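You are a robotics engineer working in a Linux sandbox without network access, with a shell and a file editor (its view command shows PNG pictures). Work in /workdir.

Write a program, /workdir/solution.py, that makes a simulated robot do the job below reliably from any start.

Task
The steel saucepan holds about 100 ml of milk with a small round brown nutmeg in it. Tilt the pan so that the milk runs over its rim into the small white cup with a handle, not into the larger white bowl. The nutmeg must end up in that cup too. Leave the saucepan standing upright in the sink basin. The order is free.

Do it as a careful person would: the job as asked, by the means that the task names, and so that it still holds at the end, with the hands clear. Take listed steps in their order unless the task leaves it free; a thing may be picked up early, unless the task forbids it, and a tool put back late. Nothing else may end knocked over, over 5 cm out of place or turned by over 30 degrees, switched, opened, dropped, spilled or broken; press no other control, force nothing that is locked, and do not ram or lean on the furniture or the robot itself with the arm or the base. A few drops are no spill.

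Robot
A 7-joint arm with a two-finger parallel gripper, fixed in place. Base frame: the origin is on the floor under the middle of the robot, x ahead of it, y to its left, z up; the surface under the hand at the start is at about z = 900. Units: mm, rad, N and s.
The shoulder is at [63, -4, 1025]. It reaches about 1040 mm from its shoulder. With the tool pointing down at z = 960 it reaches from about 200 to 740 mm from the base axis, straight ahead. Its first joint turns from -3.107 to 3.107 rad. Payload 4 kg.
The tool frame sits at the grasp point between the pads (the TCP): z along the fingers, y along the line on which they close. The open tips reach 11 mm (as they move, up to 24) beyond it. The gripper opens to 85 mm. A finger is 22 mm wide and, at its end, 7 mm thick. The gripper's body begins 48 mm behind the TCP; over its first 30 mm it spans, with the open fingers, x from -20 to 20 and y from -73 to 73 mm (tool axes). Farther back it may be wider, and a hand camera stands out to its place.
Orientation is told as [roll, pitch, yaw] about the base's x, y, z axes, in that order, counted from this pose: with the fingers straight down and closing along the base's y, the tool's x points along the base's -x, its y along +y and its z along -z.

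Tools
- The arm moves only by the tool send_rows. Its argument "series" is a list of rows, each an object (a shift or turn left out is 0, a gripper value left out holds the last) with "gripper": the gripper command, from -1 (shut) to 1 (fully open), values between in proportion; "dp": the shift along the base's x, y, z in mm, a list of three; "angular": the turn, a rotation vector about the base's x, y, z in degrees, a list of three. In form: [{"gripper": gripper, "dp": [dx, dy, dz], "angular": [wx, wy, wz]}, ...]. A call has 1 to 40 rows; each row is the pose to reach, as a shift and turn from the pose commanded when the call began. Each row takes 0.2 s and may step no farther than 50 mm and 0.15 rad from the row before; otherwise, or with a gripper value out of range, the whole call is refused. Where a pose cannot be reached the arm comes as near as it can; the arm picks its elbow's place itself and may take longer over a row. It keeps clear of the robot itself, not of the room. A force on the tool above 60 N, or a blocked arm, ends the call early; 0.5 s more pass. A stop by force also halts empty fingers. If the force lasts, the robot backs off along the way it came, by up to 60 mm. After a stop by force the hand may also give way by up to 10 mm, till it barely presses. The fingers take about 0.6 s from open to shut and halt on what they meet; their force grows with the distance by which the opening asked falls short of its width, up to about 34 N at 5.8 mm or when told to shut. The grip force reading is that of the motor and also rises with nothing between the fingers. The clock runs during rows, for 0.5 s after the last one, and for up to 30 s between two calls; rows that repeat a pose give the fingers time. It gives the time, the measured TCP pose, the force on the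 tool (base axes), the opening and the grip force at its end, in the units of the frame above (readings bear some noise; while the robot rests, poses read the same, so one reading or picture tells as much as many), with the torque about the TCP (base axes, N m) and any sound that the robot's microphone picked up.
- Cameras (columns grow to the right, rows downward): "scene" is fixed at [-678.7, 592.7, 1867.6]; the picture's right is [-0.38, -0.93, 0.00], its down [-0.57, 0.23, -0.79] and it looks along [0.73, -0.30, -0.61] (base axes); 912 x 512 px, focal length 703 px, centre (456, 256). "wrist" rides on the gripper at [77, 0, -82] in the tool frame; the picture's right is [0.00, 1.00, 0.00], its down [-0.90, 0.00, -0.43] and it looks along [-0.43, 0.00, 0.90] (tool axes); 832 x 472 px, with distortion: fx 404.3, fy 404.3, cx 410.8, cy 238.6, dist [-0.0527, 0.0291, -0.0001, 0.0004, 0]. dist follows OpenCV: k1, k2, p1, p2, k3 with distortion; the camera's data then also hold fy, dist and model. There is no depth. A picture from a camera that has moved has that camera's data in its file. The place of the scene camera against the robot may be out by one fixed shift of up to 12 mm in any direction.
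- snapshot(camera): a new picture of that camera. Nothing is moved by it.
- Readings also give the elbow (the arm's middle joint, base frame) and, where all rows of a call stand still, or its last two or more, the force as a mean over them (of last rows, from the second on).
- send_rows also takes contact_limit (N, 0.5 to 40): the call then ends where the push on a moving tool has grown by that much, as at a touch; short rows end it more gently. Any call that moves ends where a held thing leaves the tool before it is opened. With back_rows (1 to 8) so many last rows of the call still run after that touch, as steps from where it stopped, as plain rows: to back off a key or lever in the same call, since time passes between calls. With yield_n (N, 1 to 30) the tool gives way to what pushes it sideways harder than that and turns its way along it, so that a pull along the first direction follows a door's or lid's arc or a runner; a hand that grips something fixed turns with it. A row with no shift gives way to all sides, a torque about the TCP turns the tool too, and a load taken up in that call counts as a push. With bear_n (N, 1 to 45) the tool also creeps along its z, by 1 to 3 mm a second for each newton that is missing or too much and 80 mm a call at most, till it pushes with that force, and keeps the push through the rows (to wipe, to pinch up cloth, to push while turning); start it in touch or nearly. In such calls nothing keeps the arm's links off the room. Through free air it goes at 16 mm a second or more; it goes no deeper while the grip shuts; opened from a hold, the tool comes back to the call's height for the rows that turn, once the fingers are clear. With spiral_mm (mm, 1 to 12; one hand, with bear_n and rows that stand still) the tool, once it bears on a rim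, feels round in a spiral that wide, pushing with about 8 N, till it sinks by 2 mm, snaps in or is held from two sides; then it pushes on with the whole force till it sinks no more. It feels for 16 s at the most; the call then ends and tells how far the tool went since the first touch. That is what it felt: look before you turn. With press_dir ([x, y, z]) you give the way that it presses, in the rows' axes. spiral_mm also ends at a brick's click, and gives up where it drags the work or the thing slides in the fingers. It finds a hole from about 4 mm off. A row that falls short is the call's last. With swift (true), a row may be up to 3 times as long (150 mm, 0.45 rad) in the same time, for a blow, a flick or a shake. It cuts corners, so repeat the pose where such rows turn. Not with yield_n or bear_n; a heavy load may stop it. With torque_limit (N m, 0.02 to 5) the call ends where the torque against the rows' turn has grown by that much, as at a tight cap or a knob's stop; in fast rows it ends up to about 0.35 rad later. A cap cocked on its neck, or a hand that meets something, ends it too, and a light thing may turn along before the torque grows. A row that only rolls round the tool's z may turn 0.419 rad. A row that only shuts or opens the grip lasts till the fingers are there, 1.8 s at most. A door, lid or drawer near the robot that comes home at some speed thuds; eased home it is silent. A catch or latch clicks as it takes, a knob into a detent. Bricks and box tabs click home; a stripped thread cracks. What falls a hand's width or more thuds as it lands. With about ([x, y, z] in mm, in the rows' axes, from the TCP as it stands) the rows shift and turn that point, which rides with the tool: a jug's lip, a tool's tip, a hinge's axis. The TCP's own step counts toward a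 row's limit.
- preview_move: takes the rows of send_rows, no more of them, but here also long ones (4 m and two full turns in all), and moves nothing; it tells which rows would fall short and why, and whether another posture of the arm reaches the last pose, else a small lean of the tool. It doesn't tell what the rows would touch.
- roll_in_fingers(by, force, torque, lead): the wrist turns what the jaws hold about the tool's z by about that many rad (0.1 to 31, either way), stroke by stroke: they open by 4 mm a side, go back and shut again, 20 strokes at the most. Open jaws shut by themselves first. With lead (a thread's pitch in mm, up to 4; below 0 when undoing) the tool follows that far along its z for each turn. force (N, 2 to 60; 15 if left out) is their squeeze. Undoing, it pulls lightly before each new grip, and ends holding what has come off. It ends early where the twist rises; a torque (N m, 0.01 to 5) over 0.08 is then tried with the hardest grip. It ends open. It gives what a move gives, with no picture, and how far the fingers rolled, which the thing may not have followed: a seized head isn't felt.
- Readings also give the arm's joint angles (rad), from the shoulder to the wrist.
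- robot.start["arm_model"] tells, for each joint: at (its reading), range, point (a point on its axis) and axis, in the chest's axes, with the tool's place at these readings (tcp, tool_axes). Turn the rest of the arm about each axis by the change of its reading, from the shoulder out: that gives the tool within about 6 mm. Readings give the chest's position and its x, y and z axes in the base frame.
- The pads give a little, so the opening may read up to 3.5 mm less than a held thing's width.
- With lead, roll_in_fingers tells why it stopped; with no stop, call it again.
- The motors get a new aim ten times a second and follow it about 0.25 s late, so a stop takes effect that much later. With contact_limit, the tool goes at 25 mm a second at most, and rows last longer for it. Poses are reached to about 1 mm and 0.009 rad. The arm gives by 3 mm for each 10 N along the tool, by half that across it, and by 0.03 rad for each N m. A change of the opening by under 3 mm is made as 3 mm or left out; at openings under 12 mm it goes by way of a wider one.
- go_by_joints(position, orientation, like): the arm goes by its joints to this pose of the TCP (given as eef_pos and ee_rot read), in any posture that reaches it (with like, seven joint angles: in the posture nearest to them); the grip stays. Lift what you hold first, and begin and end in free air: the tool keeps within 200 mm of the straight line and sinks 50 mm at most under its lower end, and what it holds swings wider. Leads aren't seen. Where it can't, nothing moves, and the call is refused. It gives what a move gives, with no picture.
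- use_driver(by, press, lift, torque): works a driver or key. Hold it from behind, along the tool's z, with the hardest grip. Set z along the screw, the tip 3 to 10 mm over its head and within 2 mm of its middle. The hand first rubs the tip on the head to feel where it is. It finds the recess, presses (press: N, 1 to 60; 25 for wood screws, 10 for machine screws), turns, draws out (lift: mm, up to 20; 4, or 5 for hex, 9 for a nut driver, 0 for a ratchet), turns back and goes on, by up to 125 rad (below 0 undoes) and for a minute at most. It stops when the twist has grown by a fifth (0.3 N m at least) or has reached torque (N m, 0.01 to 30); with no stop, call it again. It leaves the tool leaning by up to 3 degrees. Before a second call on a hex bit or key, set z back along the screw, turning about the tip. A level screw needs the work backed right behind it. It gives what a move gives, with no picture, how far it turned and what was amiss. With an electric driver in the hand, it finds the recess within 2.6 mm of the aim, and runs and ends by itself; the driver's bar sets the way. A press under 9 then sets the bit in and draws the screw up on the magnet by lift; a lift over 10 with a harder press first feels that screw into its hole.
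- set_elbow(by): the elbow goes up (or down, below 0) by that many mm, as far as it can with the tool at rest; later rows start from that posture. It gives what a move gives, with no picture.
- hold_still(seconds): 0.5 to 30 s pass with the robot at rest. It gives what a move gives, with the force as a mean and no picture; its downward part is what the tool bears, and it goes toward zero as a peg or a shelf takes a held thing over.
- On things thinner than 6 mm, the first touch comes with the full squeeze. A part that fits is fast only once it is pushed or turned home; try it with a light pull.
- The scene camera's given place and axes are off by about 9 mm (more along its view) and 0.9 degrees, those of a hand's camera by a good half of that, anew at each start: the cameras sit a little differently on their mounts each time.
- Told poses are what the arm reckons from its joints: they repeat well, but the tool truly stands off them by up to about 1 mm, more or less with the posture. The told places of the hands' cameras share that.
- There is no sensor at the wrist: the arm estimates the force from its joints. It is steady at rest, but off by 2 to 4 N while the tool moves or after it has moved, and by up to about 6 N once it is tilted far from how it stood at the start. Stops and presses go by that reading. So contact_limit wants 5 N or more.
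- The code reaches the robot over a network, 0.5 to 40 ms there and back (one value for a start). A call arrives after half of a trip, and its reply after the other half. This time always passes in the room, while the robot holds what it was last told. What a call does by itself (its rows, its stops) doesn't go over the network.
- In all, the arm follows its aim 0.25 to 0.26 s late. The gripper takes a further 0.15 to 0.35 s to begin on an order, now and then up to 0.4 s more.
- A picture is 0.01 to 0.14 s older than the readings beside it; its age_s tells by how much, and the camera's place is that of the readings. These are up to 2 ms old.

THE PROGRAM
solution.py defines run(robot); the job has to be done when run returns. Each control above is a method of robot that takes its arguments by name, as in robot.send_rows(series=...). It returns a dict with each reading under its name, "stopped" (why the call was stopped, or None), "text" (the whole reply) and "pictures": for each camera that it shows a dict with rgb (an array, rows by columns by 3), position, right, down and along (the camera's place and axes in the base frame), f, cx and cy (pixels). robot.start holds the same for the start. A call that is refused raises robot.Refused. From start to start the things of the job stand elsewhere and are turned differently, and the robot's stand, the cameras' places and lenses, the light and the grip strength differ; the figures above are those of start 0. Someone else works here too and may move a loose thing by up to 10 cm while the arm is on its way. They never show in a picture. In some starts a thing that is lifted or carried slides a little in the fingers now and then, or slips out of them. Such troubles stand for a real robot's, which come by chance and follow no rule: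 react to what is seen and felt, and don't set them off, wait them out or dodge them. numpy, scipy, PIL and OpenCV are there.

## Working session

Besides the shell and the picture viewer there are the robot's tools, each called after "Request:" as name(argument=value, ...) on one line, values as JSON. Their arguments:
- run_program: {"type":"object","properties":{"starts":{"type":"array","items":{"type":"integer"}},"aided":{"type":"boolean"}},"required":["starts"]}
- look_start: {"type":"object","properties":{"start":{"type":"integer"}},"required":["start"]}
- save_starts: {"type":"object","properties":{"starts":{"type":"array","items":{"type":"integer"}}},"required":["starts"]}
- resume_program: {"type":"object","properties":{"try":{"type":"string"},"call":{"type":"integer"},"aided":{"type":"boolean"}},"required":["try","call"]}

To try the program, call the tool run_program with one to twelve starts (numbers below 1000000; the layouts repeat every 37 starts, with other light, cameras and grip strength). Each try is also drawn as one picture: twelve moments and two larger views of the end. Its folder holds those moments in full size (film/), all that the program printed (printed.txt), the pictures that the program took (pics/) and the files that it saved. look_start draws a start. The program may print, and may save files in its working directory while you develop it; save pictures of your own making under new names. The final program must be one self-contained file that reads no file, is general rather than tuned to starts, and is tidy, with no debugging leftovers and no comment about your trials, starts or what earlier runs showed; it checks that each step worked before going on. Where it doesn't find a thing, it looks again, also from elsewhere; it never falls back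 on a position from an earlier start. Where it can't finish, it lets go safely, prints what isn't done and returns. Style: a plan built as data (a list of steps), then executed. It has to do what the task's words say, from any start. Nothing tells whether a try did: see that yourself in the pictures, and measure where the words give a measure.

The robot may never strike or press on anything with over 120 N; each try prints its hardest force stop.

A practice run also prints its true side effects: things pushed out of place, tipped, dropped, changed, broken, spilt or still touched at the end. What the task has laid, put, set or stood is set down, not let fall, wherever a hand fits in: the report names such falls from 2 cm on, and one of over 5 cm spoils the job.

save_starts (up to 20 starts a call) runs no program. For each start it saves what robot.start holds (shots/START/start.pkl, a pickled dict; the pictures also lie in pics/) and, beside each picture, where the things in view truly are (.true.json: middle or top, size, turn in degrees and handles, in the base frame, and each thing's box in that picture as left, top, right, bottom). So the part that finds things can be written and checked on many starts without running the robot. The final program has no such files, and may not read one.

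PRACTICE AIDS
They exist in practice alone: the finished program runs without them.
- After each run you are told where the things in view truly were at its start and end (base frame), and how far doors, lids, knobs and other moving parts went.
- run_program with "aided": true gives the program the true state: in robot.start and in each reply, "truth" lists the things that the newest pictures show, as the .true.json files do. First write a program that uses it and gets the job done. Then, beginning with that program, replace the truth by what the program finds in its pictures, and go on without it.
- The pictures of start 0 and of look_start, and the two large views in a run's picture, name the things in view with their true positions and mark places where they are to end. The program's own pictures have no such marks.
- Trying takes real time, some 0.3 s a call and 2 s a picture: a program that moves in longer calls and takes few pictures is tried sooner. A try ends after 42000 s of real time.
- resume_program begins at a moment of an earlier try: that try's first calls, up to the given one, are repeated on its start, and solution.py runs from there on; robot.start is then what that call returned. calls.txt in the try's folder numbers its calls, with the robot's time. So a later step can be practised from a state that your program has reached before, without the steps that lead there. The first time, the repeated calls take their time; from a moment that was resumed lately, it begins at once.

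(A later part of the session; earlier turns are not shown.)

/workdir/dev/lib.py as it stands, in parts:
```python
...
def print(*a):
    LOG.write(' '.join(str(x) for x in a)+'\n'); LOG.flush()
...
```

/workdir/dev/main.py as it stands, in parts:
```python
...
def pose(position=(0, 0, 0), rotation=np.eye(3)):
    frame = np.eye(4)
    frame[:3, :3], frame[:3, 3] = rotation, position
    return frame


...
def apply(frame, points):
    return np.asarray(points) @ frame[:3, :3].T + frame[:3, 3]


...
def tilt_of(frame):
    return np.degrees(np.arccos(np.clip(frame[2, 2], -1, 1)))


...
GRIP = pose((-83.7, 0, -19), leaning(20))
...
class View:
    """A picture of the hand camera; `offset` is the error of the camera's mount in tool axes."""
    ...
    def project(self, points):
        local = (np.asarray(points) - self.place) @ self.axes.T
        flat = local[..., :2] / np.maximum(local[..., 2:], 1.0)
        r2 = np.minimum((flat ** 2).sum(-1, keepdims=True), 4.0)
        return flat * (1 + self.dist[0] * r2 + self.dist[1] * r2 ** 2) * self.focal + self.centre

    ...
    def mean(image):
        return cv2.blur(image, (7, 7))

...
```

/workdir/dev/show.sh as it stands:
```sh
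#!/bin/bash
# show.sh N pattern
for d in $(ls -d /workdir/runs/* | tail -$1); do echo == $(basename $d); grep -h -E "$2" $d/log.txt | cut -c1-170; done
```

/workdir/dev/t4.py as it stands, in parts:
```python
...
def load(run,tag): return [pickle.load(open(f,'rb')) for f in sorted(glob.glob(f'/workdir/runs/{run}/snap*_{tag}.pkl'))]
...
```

View /workdir/dev/m.png

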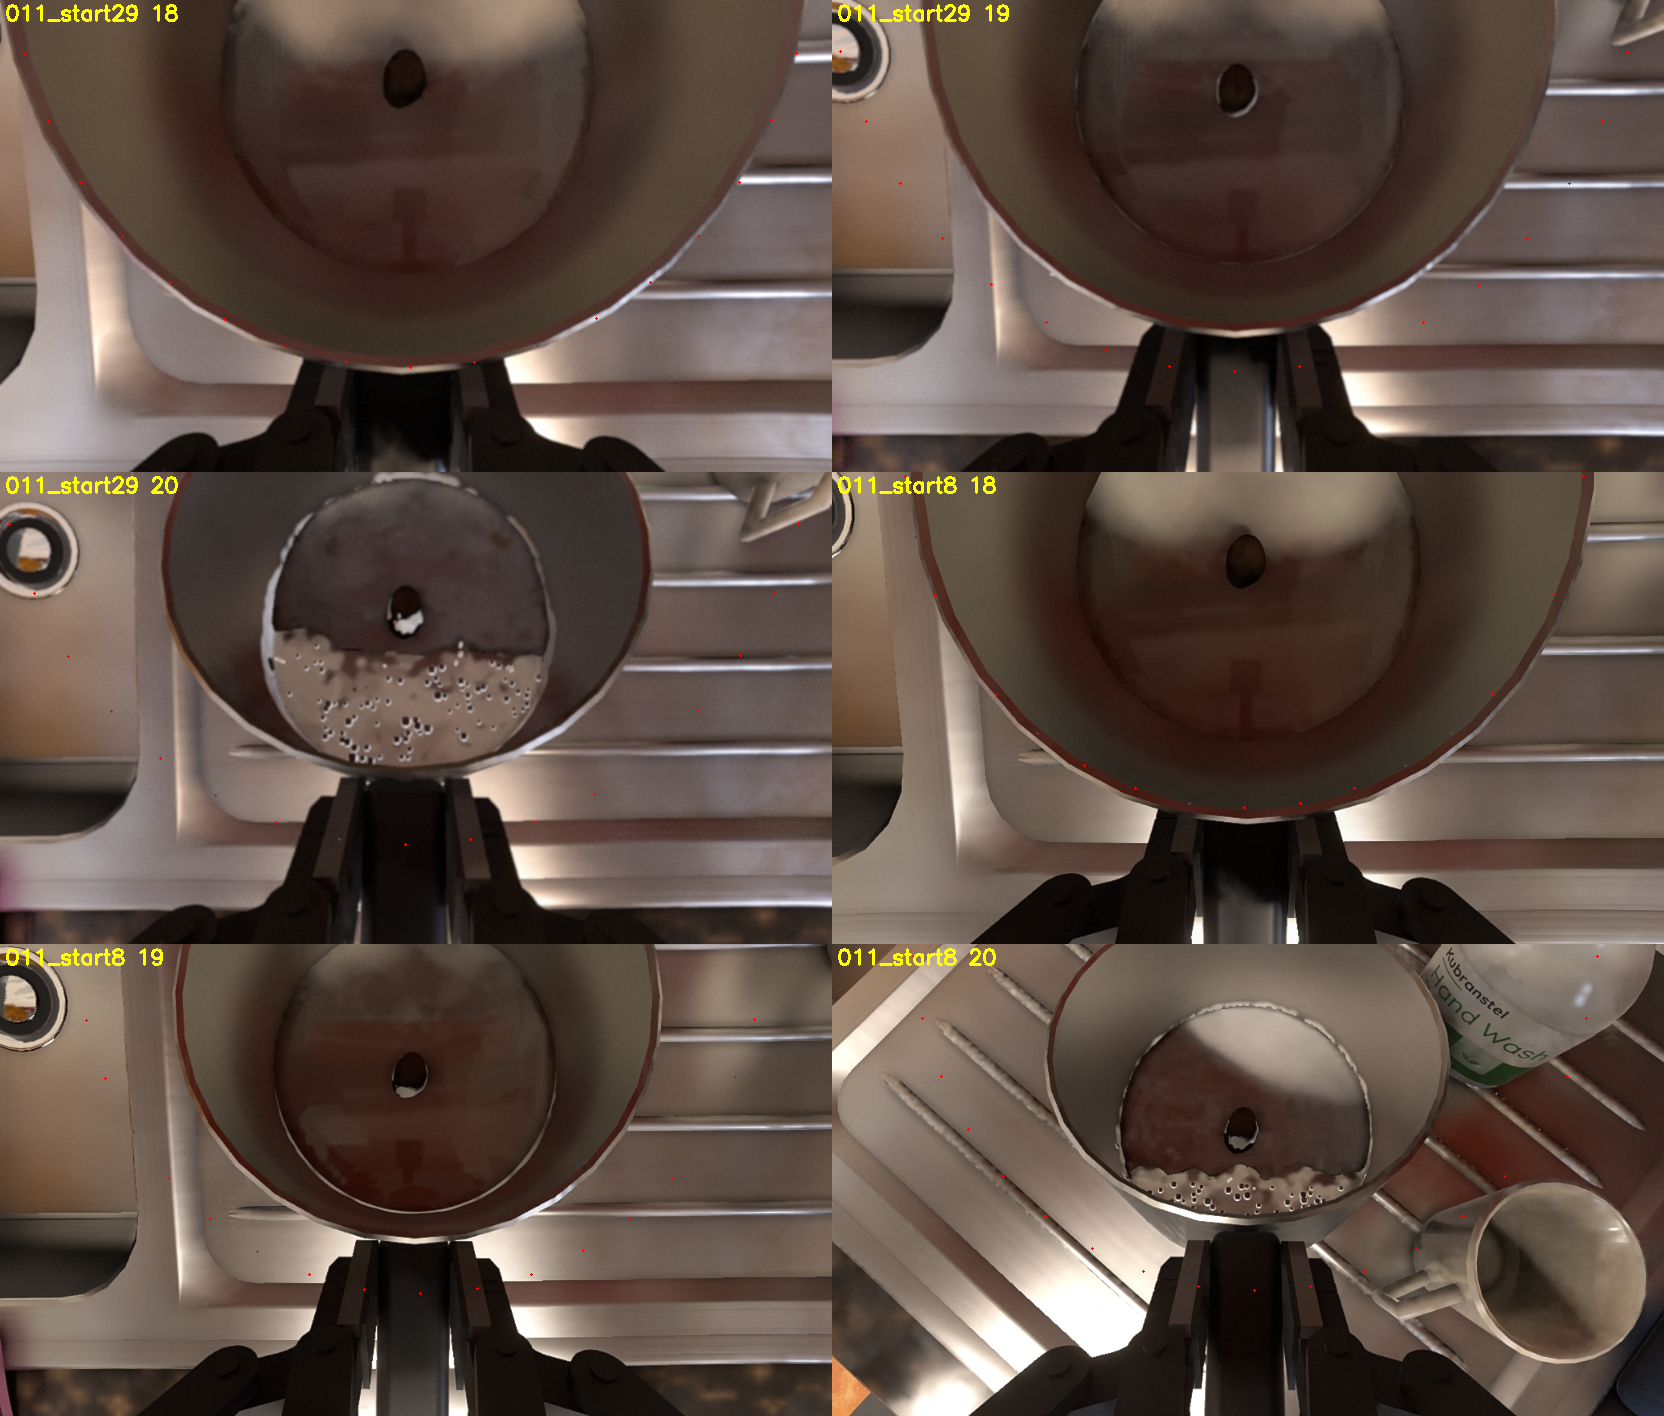

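```bash
cd /workdir; for d in runs/009* runs/010* runs/011*; do echo == $d; grep -h SLIDE $d/log.txt | awk '{printf "%s%s%s%s%s | ", substr($2,1,6),$3,$5,$6,""}' | cut -c1-420; echo; done
```

```text
== runs/009_start1

== runs/009_start16

== runs/009_start19

== runs/009_start26

== runs/009_start27

== runs/009_start29

== runs/009_start34

== runs/009_start4

== runs/009_start6

== runs/009_start8

== runs/010_start26
lift_p[0.6,2.3,2.4, | check_[2.0,0.6,4.3, | aim_pa[3.6,3.5,5.3, | aim_pa[2.8,1.7,4.6, | aim_pa[3.1,1.8,4.5, | pour_m[1.8,1.9,4.7, | pour_n[1.2,0.7,3.2, | pour_n[5.3,-2.3,3.8, | stand_[3.2,-3.7,8.7, | stand_[3.1,-2.4,9.9, | 

== runs/010_start29
lift_p[0.0,0.7,0.3, | check_[1.3,5.0,3.8, | let_go[3.3,-1.1,10.1, | let_go[3.5,-1.1,10.3, | 

== runs/010_start4
lift_p[0.1,2.2,1.9, | check_[-0.8,2.8,2.2, | aim_pa[2.0,3.8,3.2, | aim_pa[0.3,-5.2,-4.6, | aim_pa[1.2,-0.3,-1.2, | pour_m[-0.3,-2.3,-3.2, | pour_n[-0.9,-1.4,-2.3, | pour_n[1.3,-1.4,-0.9, | stand_[-1.7,0.6,0.7, | stand_[-1.4,1.0,0.7, | 

== runs/011_start1
lift_p[0.2,-0.8,-0.5, | check_[-0.2,-2.3,-1.8, | aim_pa[4.8,0.3,7.3, | aim_pa[4.5,1.5,7.5, | aim_pa[6.1,-1.0,9.7, | aim_pa[6.2,-0.2,10.1, | pour_m[5.5,-2.0,8.5, | pour_n[4.6,-2.6,8.0, | pour_n[5.8,-4.3,8.2, | stand_[3.7,-8.8,6.1, | stand_[3.3,-8.7,4.3, | 

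== runs/011_start16
lift_p[0.4,1.5,1.1, | check_[-0.6,-0.5,-0.5, | aim_pa[2.3,1.7,1.5, | aim_pa[2.1,-1.3,-1.9, | aim_pa[1.9,-1.0,-1.5, | pour_m[1.8,1.7,0.1, | pour_n[0.7,1.0,-0.2, | pour_n[2.8,0.2,0.2, | stand_[-0.3,-0.5,-0.1, | stand_[-0.4,0.3,0.5, | 

== runs/011_start19
lift_p[-0.1,-0.1,0.3, | check_[-1.3,-0.8,-0.3, | aim_pa[0.2,-0.3,0.1, | aim_pa[-0.1,0.0,-0.1, | aim_pa[-0.2,0.7,0.1, | pour_m[-0.9,1.1,0.6, | pour_n[-1.1,1.3,0.6, | pour_n[-0.1,-0.1,0.4, | stand_[-1.5,0.3,0.6, | stand_[-1.5,0.7,0.9, | 

== runs/011_start29
lift_p[1.5,-14.1,3.3, | let_go[3.9,-15.7,21.0, | let_go[4.3,-15.8,28.1, | 

== runs/011_start6
lift_p[0.1,-0.8,-0.3, | check_[0.8,0.2,0.6, | aim_pa[-0.8,1.9,2.2, | aim_pa[0.6,-2.3,2.0, | aim_pa[0.9,-2.1,2.2, | pour_m[1.7,-1.3,2.9, | pour_n[1.2,-6.3,-0.2, | pour_n[0.2,-2.5,1.7, | stand_[1.8,0.6,4.3, | stand_[2.3,1.0,4.2, | 

== runs/011_start8
lift_p[6.5,-15.9,12.0, | check_[8.0,-15.5,30.2, | aim_paNone | aim_paNone | 
```

```bash
cd /workdir/dev; cat > t7.py <<'EOF'
import pickle,glob,sys,numpy as np
exec(open('main.py').read())
for d in sorted(glob.glob('../runs/'+sys.argv[1])):
    out=[]
    for f in sorted(glob.glob(d+'/snap*.pkl')):
        s=pickle.load(open(f,'rb'))
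        if s.get('width',99)>30 or s['width']<15: continue
        t=next((t for t in s['truth'] if t['name']=='saucepan'),None)
        if not t: continue
        nominal=pose(s['p'],s['R'])@np.linalg.inv(GRIP)
        e=apply(np.linalg.inv(nominal),t['centre'])-(-70,0,-40)
        out.append(f"{s['tag'][:6]}({e[0]:.0f},{e[2]:.0f}|{t['tilt']-tilt_of(nominal):.0f})")
    print(d.split('/')[-1],' '.join(out))
EOF
python3 t7.py '0[01][89]*'; python3 t7.py '01*'
```

```text
008_start0 shut(-0,-0|-0) up(-1,-0|-0) lookcu(-1,1|-0) start(-0,0|-0) t45(0,0|-0) t55(-0,-1|0) t92(0,0|0) t102(-0,-0|0) t107(-1,0|-0) t112(-0,0|-0) t118(0,0|0) back(6,-4|2) mid(7,-4|-2) oversi(7,-4|1) low(5,-6|3) down(5,-6|-5)
008_start3 shut(-0,-0|-0) up(0,-0|-0) lookcu(0,0|0) start(-0,0|0) t45(0,-0|0) t55(0,-0|0) t92(0,0|-0) t102(-0,1|0) t107(0,-0|0) t112(-0,0|1) t118(-0,0|-0) back(-0,0|0) mid(-0,-1|0) oversi(-1,-0|-0) low(-1,-1|-1) down(-1,-1|-0)
009_start1 shut(-1,0|-0) up(0,0|-0) lookcu(-0,0|0) start(0,-2|0) t45(0,-2|4) t55(1,-5|7) t92(1,-5|7) t105(1,-5|7) t112(2,-5|7) t118(1,-5|7) back(6,-9|-8) mid(4,-12|-2) oversi(1,-12|-4) low(-2,-13|-11) down(-1,-13|-24)
009_start16 shut(0,-0|-0) up(0,-0|-1) lookcu(-1,-0|0) start(-0,0|0) t45(0,-1|-0) t55(-0,-0|-0) t92(-0,-0|-0) t105(1,-1|-0) t112(0,-0|-1) t118(0,-1|-0) back(1,-0|-0) mid(-1,-0|0) oversi(-0,0|-0) low(0,0|0) down(-0,-0|-2)
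009_start19 shut(-0,0|-0) up(0,-0|-0) lookcu(-1,0|-0) start(1,0|-0) t45(1,0|-0) t55(0,0|1) t92(0,1|-0) t105(-0,1|1) t112(0,0|1) t118(0,-0|1) back(-0,-0|-0) mid(0,-0|0) oversi(0,0|0) low(-1,-0|0) down(-0,0|-0)
009_start26 shut(-0,-0|-0) up(-0,-1|-0) lookcu(-0,-1|-0) start(-0,-3|3) t45(-0,-2|3) t55(-1,-3|3) t92(-0,-3|3) t105(-0,-3|3) t112(-0,-3|2) t118(-0,-2|3) back(-0,-4|-3) mid(-1,-4|5) oversi(-1,-5|0) low(-2,-7|5) down(-1,-6|-5)
009_start27 shut(0,-0|-0) up(-0,-1|2) lookcu(0,-1|0) start(-1,-2|-2) t45(-1,-2|2) t55(-0,-1|2) t92(-1,-1|2) t105(-0,-1|2) t112(-0,-1|1) t118(-1,-1|2) back(-0,-1|2) mid(-0,-2|-0) oversi(-0,-1|-2) low(-0,-2|-0) down(1,-4|0)
009_start29 shut(0,0|-0) up(-1,-0|-0) lookcu(0,0|0) start(-0,0|0) t45(-0,-0|-0) t55(-0,-0|-0) t92(-0,-0|-0) t105(0,0|-1) t112(0,0|-0) t118(0,1|-0) back(-0,-0|-0) mid(0,-0|-0) oversi(1,-2|2) low(0,-2|-2) down(0,-2|-2)
009_start34 shut(0,-0|-0) up(-0,1|-0) lookcu(0,0|0) start(-0,1|-0) t45(-0,0|-0) t55(1,-3|6) t92(1,-3|6) t105(1,-2|6) t112(0,-3|6) t118(1,-3|6) back(-0,-2|-5) mid(-3,-5|5) oversi(-3,-5|-11) low(-2,-5|-22) down(-2,-5|-20)
009_start4 shut(-0,-0|-0) up(0,-0|-0) lookcu(-0,-0|0) start(0,-0|0) t45(-0,-1|-0) t55(0,-0|0) t92(-0,-0|-0)
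009_start6 shut(0,-0|-0) up(-0,-1|-0) lookcu(-0,1|-1) start(0,-1|-0) t45(-1,-1|2) t55(-0,-2|3) t92(-0,-1|2) t105(4,-0|0) t112(3,-0|1) t118(4,-1|-0) back(4,-2|-1) mid(-1,-4|10) oversi(-1,-4|-9) low(-1,-5|-10) down(-2,-4|-14)
009_start8 shut(1,-0|-0) up(1,-0|-0) lookcu(1,-1|2) start(0,-4|8) t45(-0,-3|6) t55(-1,-3|6) t92(-0,-4|7) t105(-1,-3|7) t112(-1,-3|8) t118(-0,-3|7) back(-1,-4|-13) mid(-1,-3|-15) oversi(-2,-5|-12) low(-2,-5|-17) down(-2,-5|-15)
010_start26 grip_p(-0,0|-0) lift_p(0,-0|-0) check_(0,-2|-2) aim_pa(-0,-1|-3) aim_pa(-0,-1|2) aim_pa(0,-1|2) pour_m(-0,-2|3) pour_n(0,-1|3) pour_n(2,-3|-2) stand_(-0,-6|-0) stand_(-1,-6|-8)
010_start29 grip_p(-0,-0|-0) grip_p(-0,-1|-0) lift_p(0,-0|-0) check_(1,-1|0) let_go(-2,-5|3) let_go(-1,-4|-9)
010_start4 grip_p(1,-1|-0) lift_p(0,-0|-0) check_(0,-1|-0) aim_pa(-0,-1|-0) aim_pa(-0,-0|0) aim_pa(1,-0|0) pour_m(-0,-1|-0) pour_n(0,-0|0) pour_n(0,-1|0) stand_(-0,-1|0) stand_(-0,-1|0)
011_start1 grip_p(0,0|-0) lift_p(-0,0|1) check_(0,0|-1) aim_pa(0,-3|5) aim_pa(-0,-2|4) aim_pa(-0,-5|7) aim_pa(0,-5|7) pour_m(0,-5|7) pour_n(-0,-5|7) pour_n(1,-5|-7) stand_(-0,-5|-7) stand_(0,-5|-4)
011_start16 grip_p(0,-0|-0) lift_p(0,-1|1) check_(-0,-1|-0) aim_pa(-0,-0|0) aim_pa(0,0|0) aim_pa(-0,-0|0) pour_m(0,-1|-0) pour_n(0,-0|0) pour_n(0,-0|0) stand_(-0,-1|0) stand_(-0,-0|0)
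011_start19 grip_p(0,0|-0) lift_p(0,-0|-0) check_(-0,-0|0) aim_pa(0,0|0) aim_pa(0,0|0) aim_pa(0,1|-0) pour_m(0,0|-0) pour_n(0,-0|-0) pour_n(0,0|-0) stand_(-0,0|0) stand_(0,-0|-0)
011_start29 grip_p(1,-0|-0) lift_p(1,-18|-0) let_go(-7,-18|13) let_go(-9,-17|-14)
011_start6 grip_p(-0,-0|-0) lift_p(0,-0|-0) check_(0,-0|-0) aim_pa(-0,-1|-1) aim_pa(1,-1|1) aim_pa(1,-1|2) pour_m(0,-1|2) pour_n(-0,-1|2) pour_n(0,-2|2) stand_(-0,-2|-1) stand_(-1,-2|-2)
011_start8 grip_p(1,-0|-0) lift_p(1,-22|9) check_(-7,-23|3) aim_pa(-14,-25|-23) aim_pa(-15,-26|-23)
```

```bash
cd /workdir/dev; cat > t3.py <<'EOF'
import pickle,glob,sys,numpy as np
exec(open('main.py').read())
ims=[]
for run in sys.argv[1:]:
    cl=np.load(f'../runs/{run}/clutter.npy')
    S=[pickle.load(open(f,'rb')) for f in sorted(glob.glob(f'../runs/{run}/snap*_map_clutter.pkl'))][-5:]
    v=View(S[-1],pose(S[-1]['p'],S[-1]['R']),S[-1]['offset']); im=v.rgb.copy()
    for p,q in zip(v.project(cl),cl):
        c=cv2.applyColorMap(np.uint8([[np.clip((q[2]-900)*1.3,0,255)]]),cv2.COLORMAP_JET)[0,0][::-1]
        cv2.circle(im,tuple(int(x) for x in p),1,tuple(int(x) for x in c),-1)
    cv2.putText(im,f'{run} {len(cl)}',(5,20),0,0.7,(255,255,0),2)
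    ims.append(im)
while len(ims)%2: ims.append(ims[0]*0)
cv2.imwrite('m.png',np.vstack([np.hstack(ims[i:i+2]) for i in range(0,len(ims),2)])[:,:,::-1])
EOF
python3 t3.py 011_start29 011_start8 011_start1 011_start6 011_start16 011_start19; ./show.sh 6 'ROUTE|POUR'
```

```text
== 011_start1
ROUTE via [383.0, 120.0, 1022.0] 5 to [392.0, 110.0, 1022.0] 10 [73.0, 205.0, 71.0, 27.0, 127.0] 0.04
POUR [-119.0, -30.0] [28.0, 120.0, 36.0, 73.0, 72.0] 0.43
ROUTE via [397.0, 108.0, 1013.0] -40 to [403.0, 105.0, 1005.0] -89 [79.0, 125.0, 70.0, 26.0, 112.0] 0.04
ROUTE via [419.0, 407.0, 1013.0] -10 to [436.0, 551.0, 1022.0] 70 [192.0, 104.0, 208.0, 25.0, 106.0] 0.06
== 011_start16
ROUTE via [395.0, 129.0, 1022.0] 20 to [416.0, 79.0, 1022.0] 40 [67.0, 210.0, 75.0, 27.0, 124.0] 0.02
POUR [-94.0, -15.0] [220.0, 49.0, 23.0, 14.0, 95.0] 0.87
ROUTE via [387.0, 80.0, 1014.0] -19 to [440.0, 81.0, 1005.0] -79 [68.0, 138.0, 68.0, 14.0, 110.0] 0.47
ROUTE via [442.0, 459.0, 1013.0] -5 to [444.0, 599.0, 1022.0] 70 [141.0, 138.0, 227.0, 14.0, 107.0] 0.08
== 011_start19
ROUTE via [394.0, 131.0, 1022.0] 25 to [412.0, 82.0, 1022.0] 50 [72.0, 198.0, 74.0, 27.0, 126.0] 0.02
POUR [-85.0, -30.0] [192.0, 43.0, 9.0, 6.0, 78.0] 0.99
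ROUTE via [384.0, 83.0, 1014.0] -3 to [437.0, 86.0, 1005.0] -55 [61.0, 173.0, 59.0, 14.0, 110.0] 0.47
ROUTE via [439.0, 463.0, 1013.0] 7 to [441.0, 601.0, 1022.0] 70 [139.0, 173.0, 227.0, 13.0, 108.0] 0.07
== 011_start29
ROUTE via [435.0, 230.0, 1013.0] 10 to [494.0, 91.0, 1022.0] 20 [66.0, 217.0, 95.0, -12.0, 122.0] 1.81
ROUTE via [335.0, 210.0, 1013.0] 0 to [374.0, 130.0, 1022.0] -1 [66.0, 197.0, 92.0, 7.0, 122.0] 0.79
== 011_start6
ROUTE via [474.0, 182.0, 1022.0] 30 to [472.0, 184.0, 1022.0] 60 [133.0, 203.0, 168.0, 23.0, 127.0] 0.19
POUR [-91.0, -45.0] [180.0, 110.0, 62.0, 24.0, 58.0] 0.8
ROUTE via [505.0, 230.0, 1014.0] 7 to [536.0, 197.0, 1005.0] -46 [144.0, 158.0, 196.0, 26.0, 109.0] 0.2
ROUTE via [539.0, 441.0, 1014.0] 13 to [541.0, 603.0, 1022.0] 70 [84.0, 158.0, 227.0, 29.0, 113.0] 0.06
== 011_start8
ROUTE via [500.0, 138.0, 1005.0] 19 to [521.0, 99.0, 1022.0] 40 [67.0, 243.0, 178.0, 27.0, 100.0] 0.03
POUR [-66.0, -45.0] [39.0, 60.0, 70.0, 37.0, 96.0] 0.89
ROUTE via [576.0, 212.0, 1000.0] 25 to [472.0, 86.0, 1005.0] -21 [8.0, 279.0, 182.0, 23.0, 85.0] 2.49
ROUTE via [472.0, 173.0, 1015.0] -10 to [472.0, 178.0, 1022.0] -1 [30.0, 279.0, 182.0, 29.0, 98.0] 0.1
```

View /workdir/dev/m.png

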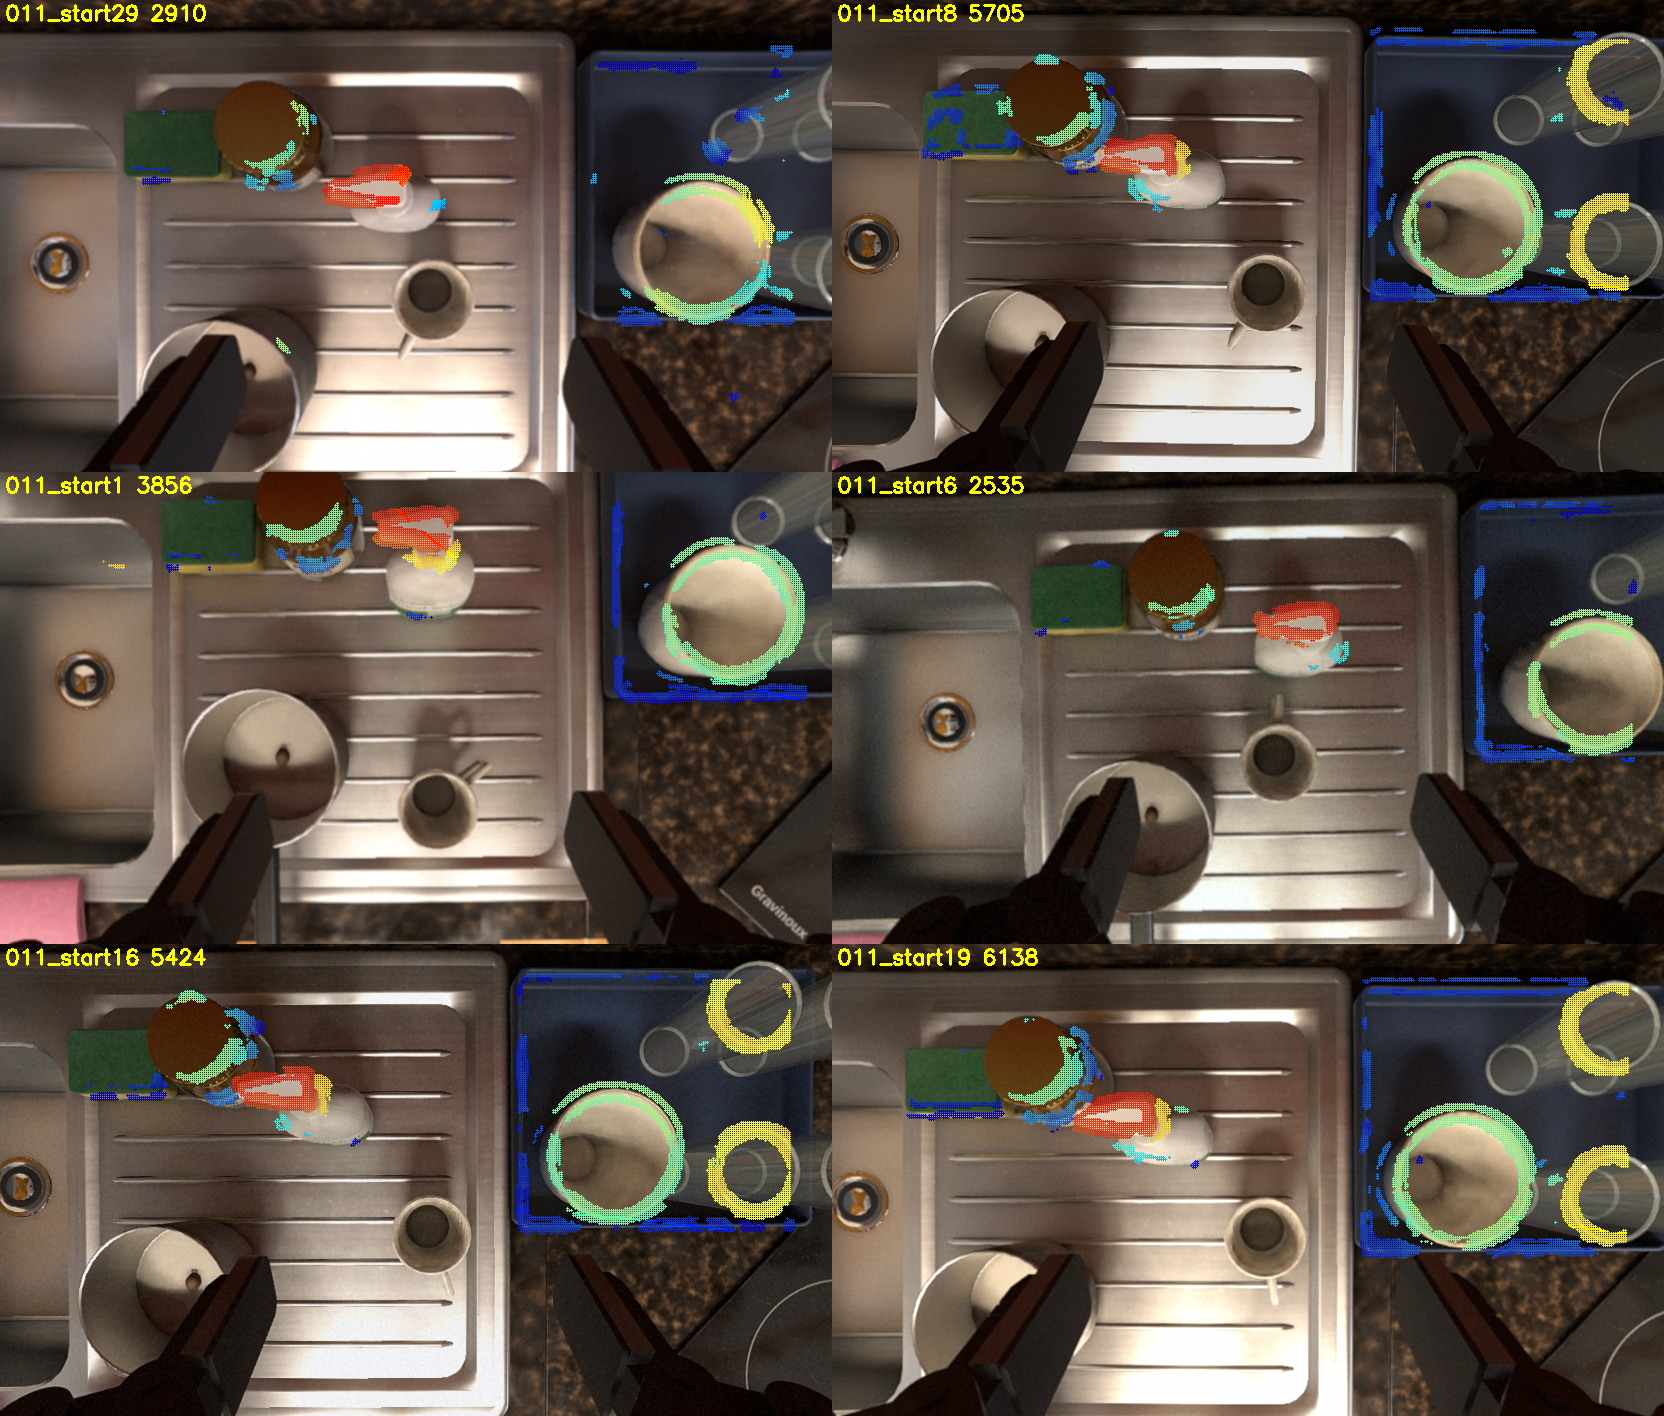

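```bash
cd /workdir/dev; sed -n '1,/STEP map_clutter/p' ../runs/011_start29/log.txt | cut -c1-200; cat > t8.py <<'EOF'
import pickle,glob,sys,numpy as np
from scipy.sparse.csgraph import connected_components
from scipy.sparse import coo_matrix
exec(open('main.py').read())
for d in sorted(glob.glob('../runs/'+sys.argv[1])):
    cl=np.load(d+'/clutter.npy')
    s=pickle.load(open(sorted(glob.glob(d+'/snap*_calibrate.pkl'))[0],'rb'))
    pan=[t for t in s['truth'] if t['name']=='saucepan']
    c=np.array(pan[0]['centre'])*[1,1,0] if pan else 0
    pr=cKDTree(cl).query_pairs(10,output_type='ndarray')
    n,l=connected_components(coo_matrix((np.ones(len(pr)),pr.T),shape=(len(cl),)*2),directed=False)
    print(d,[((l==i).sum().item(),(cl[l==i].mean(0)-c).round().astype(int).tolist()) for i in range(n) if (cl[l==i].mean(0)-c)[1]>-310 and cl[l==i][:,2].max()>935])
EOF
python3 t8.py '01*'
```

```text
  st 0.9 rows2 [367.6, -78.3, 1180.8] [0.0, 0.0, 0.0] F [0.0, 0.0, -0.1] w 85.2 q [-0.103, 0.01, 0.155, 1.417, -0.002, 1.714, -2.885] el [65.0, -6.2, 1446.1] 
  st 9.3 ('position', [365.80284304334094, 70.00000000000001, 1222.8386522290727]) [365.8, 70.6, 1223.4] [-0.002, 0.443, 3.142] F [-3.0, 0.2, 2.1] w 85.2 q [-0.007, -0.293, -0.225, 1.613, 0.03, 1.382,
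STEP get_ready 9.3 cpu 0.01 offset [0.0, 0.0, 0.0] cuperr None
  st 10.5 rows3 [391.0, 95.1, 1222.3] [0.0, 0.442, 3.142] F [-0.5, -3.1, 2.7] w 85.2 q [-0.003, -0.215, -0.307, 1.56, 0.068, 1.365, -0.311] el [-31.9, -5.1, 1434.9] 
 look 0 None
  st 11.9 rows4 [340.0, 44.1, 1222.6] [-0.002, 0.452, 3.142] F [-0.2, -0.8, 3.0] w 85.2 q [-0.003, -0.372, -0.138, 1.665, 0.009, 1.396, -0.136] el [-93.9, -5.1, 1416.0] 
 look 1 None
LOC find_pan pan [367.6, 133.4, 987.0] [0.76, 0.74] ok
HANDLE 0.5
STEP find_pan 11.9 cpu 0.78 offset [0.0, 0.0, 0.0] cuperr None
  st 15.9 rows14 [336.3, 77.3, 1120.1] [-0.002, 0.53, -2.093] F [-0.5, -0.9, 1.8] w 85.2 q [0.436, -0.318, 0.494, 1.981, -0.344, 1.211, 1.189] el [-54.0, -60.0, 1426.1] 
 look 2 None
LOC calibrate pan [366.6, 129.7, 990.0] [0.72] ok
  st 22.8 rows20 [334.6, 188.7, 1120.6] [0.01, 0.533, 2.115] F [1.0, -0.6, 1.8] w 85.2 q [0.648, 0.194, -0.464, 1.56, 0.527, 1.71, -2.152] el [125.9, 42.0, 1438.0] 
 look 3 None
LOC calibrate pan [369.3, 133.8, 990.0] [0.68] ok
  st 25.7 rows11 [302.7, 133.3, 1120.0] [-0.005, 0.532, -3.138] F [0.4, -0.2, 0.9] w 85.2 q [0.703, -0.386, -0.157, 2.039, 0.367, 1.141, -0.949] el [-57.9, -107.1, 1414.1] 
 look 4 None
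LOC calibrate pan [366.1, 132.5, 990.2] [0.65] ok
STEP calibrate 25.7 cpu 0.48 offset [-3.0, 1.6, 9.9] cuperr None
  st 28.6 rows11 [410.8, 315.2, 1223.1] [0.005, 0.447, 3.142] F [-0.1, -1.0, 2.2] w 85.2 q [0.749, 0.195, -0.291, 1.176, 0.438, 1.539, -0.991] el [122.8, 51.0, 1438.0] 
 look 5 None
  st 30.1 rows4 [361.0, 264.4, 1222.8] [-0.005, 0.445, 3.138] F [0.1, 0.6, 2.3] w 85.2 q [0.712, 0.016, -0.293, 1.374, 0.375, 1.504, -0.984] el [68.0, -1.2, 1446.0] 
 look 6 None
LOC find_sink sink [441.9, 494.9, 892.7] [0.66, 0.71] ok
STEP find_sink 30.1 cpu 1.36 offset [-3.0, 1.6, 9.9] cuperr None
  st 33.3 rows7 [390.8, 95.5, 1222.7] [0.0, 0.447, -3.14] F [-0.8, 0.3, 3.2] w 85.2 q [0.569, -0.215, 0.087, 1.574, 0.222, 1.382, -0.476] el [-12.0, -53.0, 1435.9] 
 look 7 None
  st 34.8 rows4 [341.0, 45.1, 1222.9] [0.002, 0.443, -3.138] F [-0.3, 0.8, 1.5] w 85.2 q [0.546, -0.368, 0.127, 1.663, 0.223, 1.436, -0.4] el [-65.8, -82.9, 1417.8] 
 look 8 None
LOC find_cup cup [455.3, -53.8, 971.0] [0.75, 0.79] ok
WHITE True [181.0, 155.5, 139.0] 84.0
  st 37.7 rows9 [421.1, -53.7, 1123.5] [-0.004, 0.445, 3.135] F [-0.9, -1.3, 1.6] w 85.2 q [0.546, -0.257, 0.581, 1.885, 0.136, 1.028, 0.002] el [-25.1, -58.9, 1433.0] 
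 look 9 None
LOC find_cup cup [455.7, -52.3, 971.0] [0.63] ok
STEP find_cup 37.7 cpu 0.72 offset [-3.0, 1.6, 9.9] cuperr [-0.2, 1.8]
  st 39.5 rows6 [450.3, -77.7, 1224.0] [0.0, 0.44, -3.138] F [-1.3, 0.3, 1.7] w 85.2 q [0.539, -0.15, 0.686, 1.489, 0.024, 1.333, 0.166] el [13.0, -36.0, 1441.0] 
 look 10 None
  st 40.9 rows4 [517.4, -53.8, 1221.7] [0.005, 0.449, 3.14] F [-2.7, -0.3, 2.3] w 85.2 q [0.525, 0.031, 0.728, 1.37, -0.103, 1.307, 0.199] el [78.0, 2.8, 1445.1] 
 look 11 None
  st 42.4 rows4 [518.0, -14.5, 1223.2] [-0.004, 0.447, -3.14] F [0.2, -0.5, 2.3] w 85.2 q [0.581, 0.024, 0.667, 1.368, -0.058, 1.309, 0.087] el [76.0, 1.9, 1444.9] 
 look 12 None
  st 43.8 rows4 [453.4, 14.6, 1222.8] [-0.002, 0.443, -3.138] F [0.5, -1.2, 0.6] w 85.2 q [0.735, -0.155, 0.55, 1.508, 0.157, 1.328, -0.173] el [18.0, -45.9, 1440.9] 
 look 13 None
  st 45.2 rows4 [472.3, -33.2, 1222.5] [0.004, 0.443, 3.138] F [-1.2, -0.1, 1.4] w 85.2 q [0.681, -0.113, 0.688, 1.471, 0.072, 1.314, 0.014] el [30.9, -32.9, 1442.9] 
 look 14 None
STEP map_clutter 45.2 cpu 3.07 offset [-3.0, 1.6, 9.9] cuperr [-0.2, 1.8]
../runs/010_start26 [(211, [281, -23, 992]), (74, [328, -78, 945]), (10, [331, 51, 940]), (980, [240, -144, 1055]), (60, [282, 22, 930]), (293, [265, -52, 945]), (35, [261, -188, 967]), (137, [233, -116, 970]), (97, [223, -178, 939]), (16, [227, -122, 932])]
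../runs/010_start29 [(37, [435, 128, 930]), (131, [434, 69, 932]), (104, [433, -1, 931]), (163, [432, -73, 931]), (119, [432, -152, 929]), (86, [431, -208, 933]), (76, [325, -75, 958]), (225, [288, -66, 989]), (76, [291, -7, 994]), (8, [271, -27, 988]), (121, [267, -64, 952]), (593, [238, -139, 1061]), (9, [247, -189, 972]), (4, [227, -116, 968]), (17, [124, -272, 1021]), (22, [88, -272, 998]), (75, [72, -133, 1084])]
../runs/010_start4 [(128, [331, -35, 993]), (174, [321, -75, 948]), (369, [282, -64, 988]), (53, [292, -3, 989]), (595, [239, -138, 1062]), (138, [244, -163, 1031]), (34, [278, 25, 930]), (95, [257, -46, 948]), (28, [228, -142, 1024]), (118, [228, -115, 974]), (10, [226, -178, 935])]
../runs/011_start1 [(11, [324, 65, 937]), (25, [309, -82, 948]), (273, [270, -46, 992]), (669, [238, -135, 1062]), (175, [261, -52, 950]), (191, [230, -152, 1029]), (20, [267, -9, 944]), (42, [269, 102, 927]), (1, [225, 88, 1044]), (13, [226, 87, 1032]), (22, [209, -138, 934])]
../runs/011_start16 [(67, [334, -39, 992]), (167, [324, -74, 950]), (3, [310, -72, 991]), (261, [279, -65, 990]), (577, [238, -141, 1064]), (117, [270, 35, 928]), (102, [244, -164, 1033]), (99, [257, -48, 949]), (32, [229, -116, 974]), (4, [220, -135, 964])]
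../runs/011_start19 [(4, [342, -30, 971]), (331, [284, -60, 950]), (345, [285, -66, 988]), (2, [325, 52, 936]), (619, [240, -141, 1064]), (109, [243, -163, 1030]), (17, [258, -170, 988]), (84, [222, -129, 972])]
../runs/011_start29 [(56, [306, -79, 999]), (2, [327, 67, 944]), (12, [312, -81, 966]), (243, [266, -47, 973]), (513, [241, -136, 1064]), (65, [270, 88, 927]), (29, [237, -189, 961]), (22, [123, -63, 1000])]
../runs/011_start6 [(18, [339, -37, 980]), (26, [328, 42, 935]), (176, [274, -54, 990]), (531, [243, -136, 1065]), (34, [260, -45, 962]), (3, [259, -58, 941]), (3, [254, -40, 944]), (48, [234, -188, 974]), (7, [222, -166, 963])]
../runs/011_start8 [(49, [341, -35, 979]), (45, [331, -71, 960]), (57, [330, 89, 932]), (40, [328, 41, 946]), (230, [282, -67, 988]), (40, [296, -3, 988]), (223, [278, -69, 950]), (204, [292, 64, 932]), (460, [238, -141, 1064]), (79, [271, 102, 926]), (90, [242, -164, 1032]), (104, [223, -122, 972])]
```

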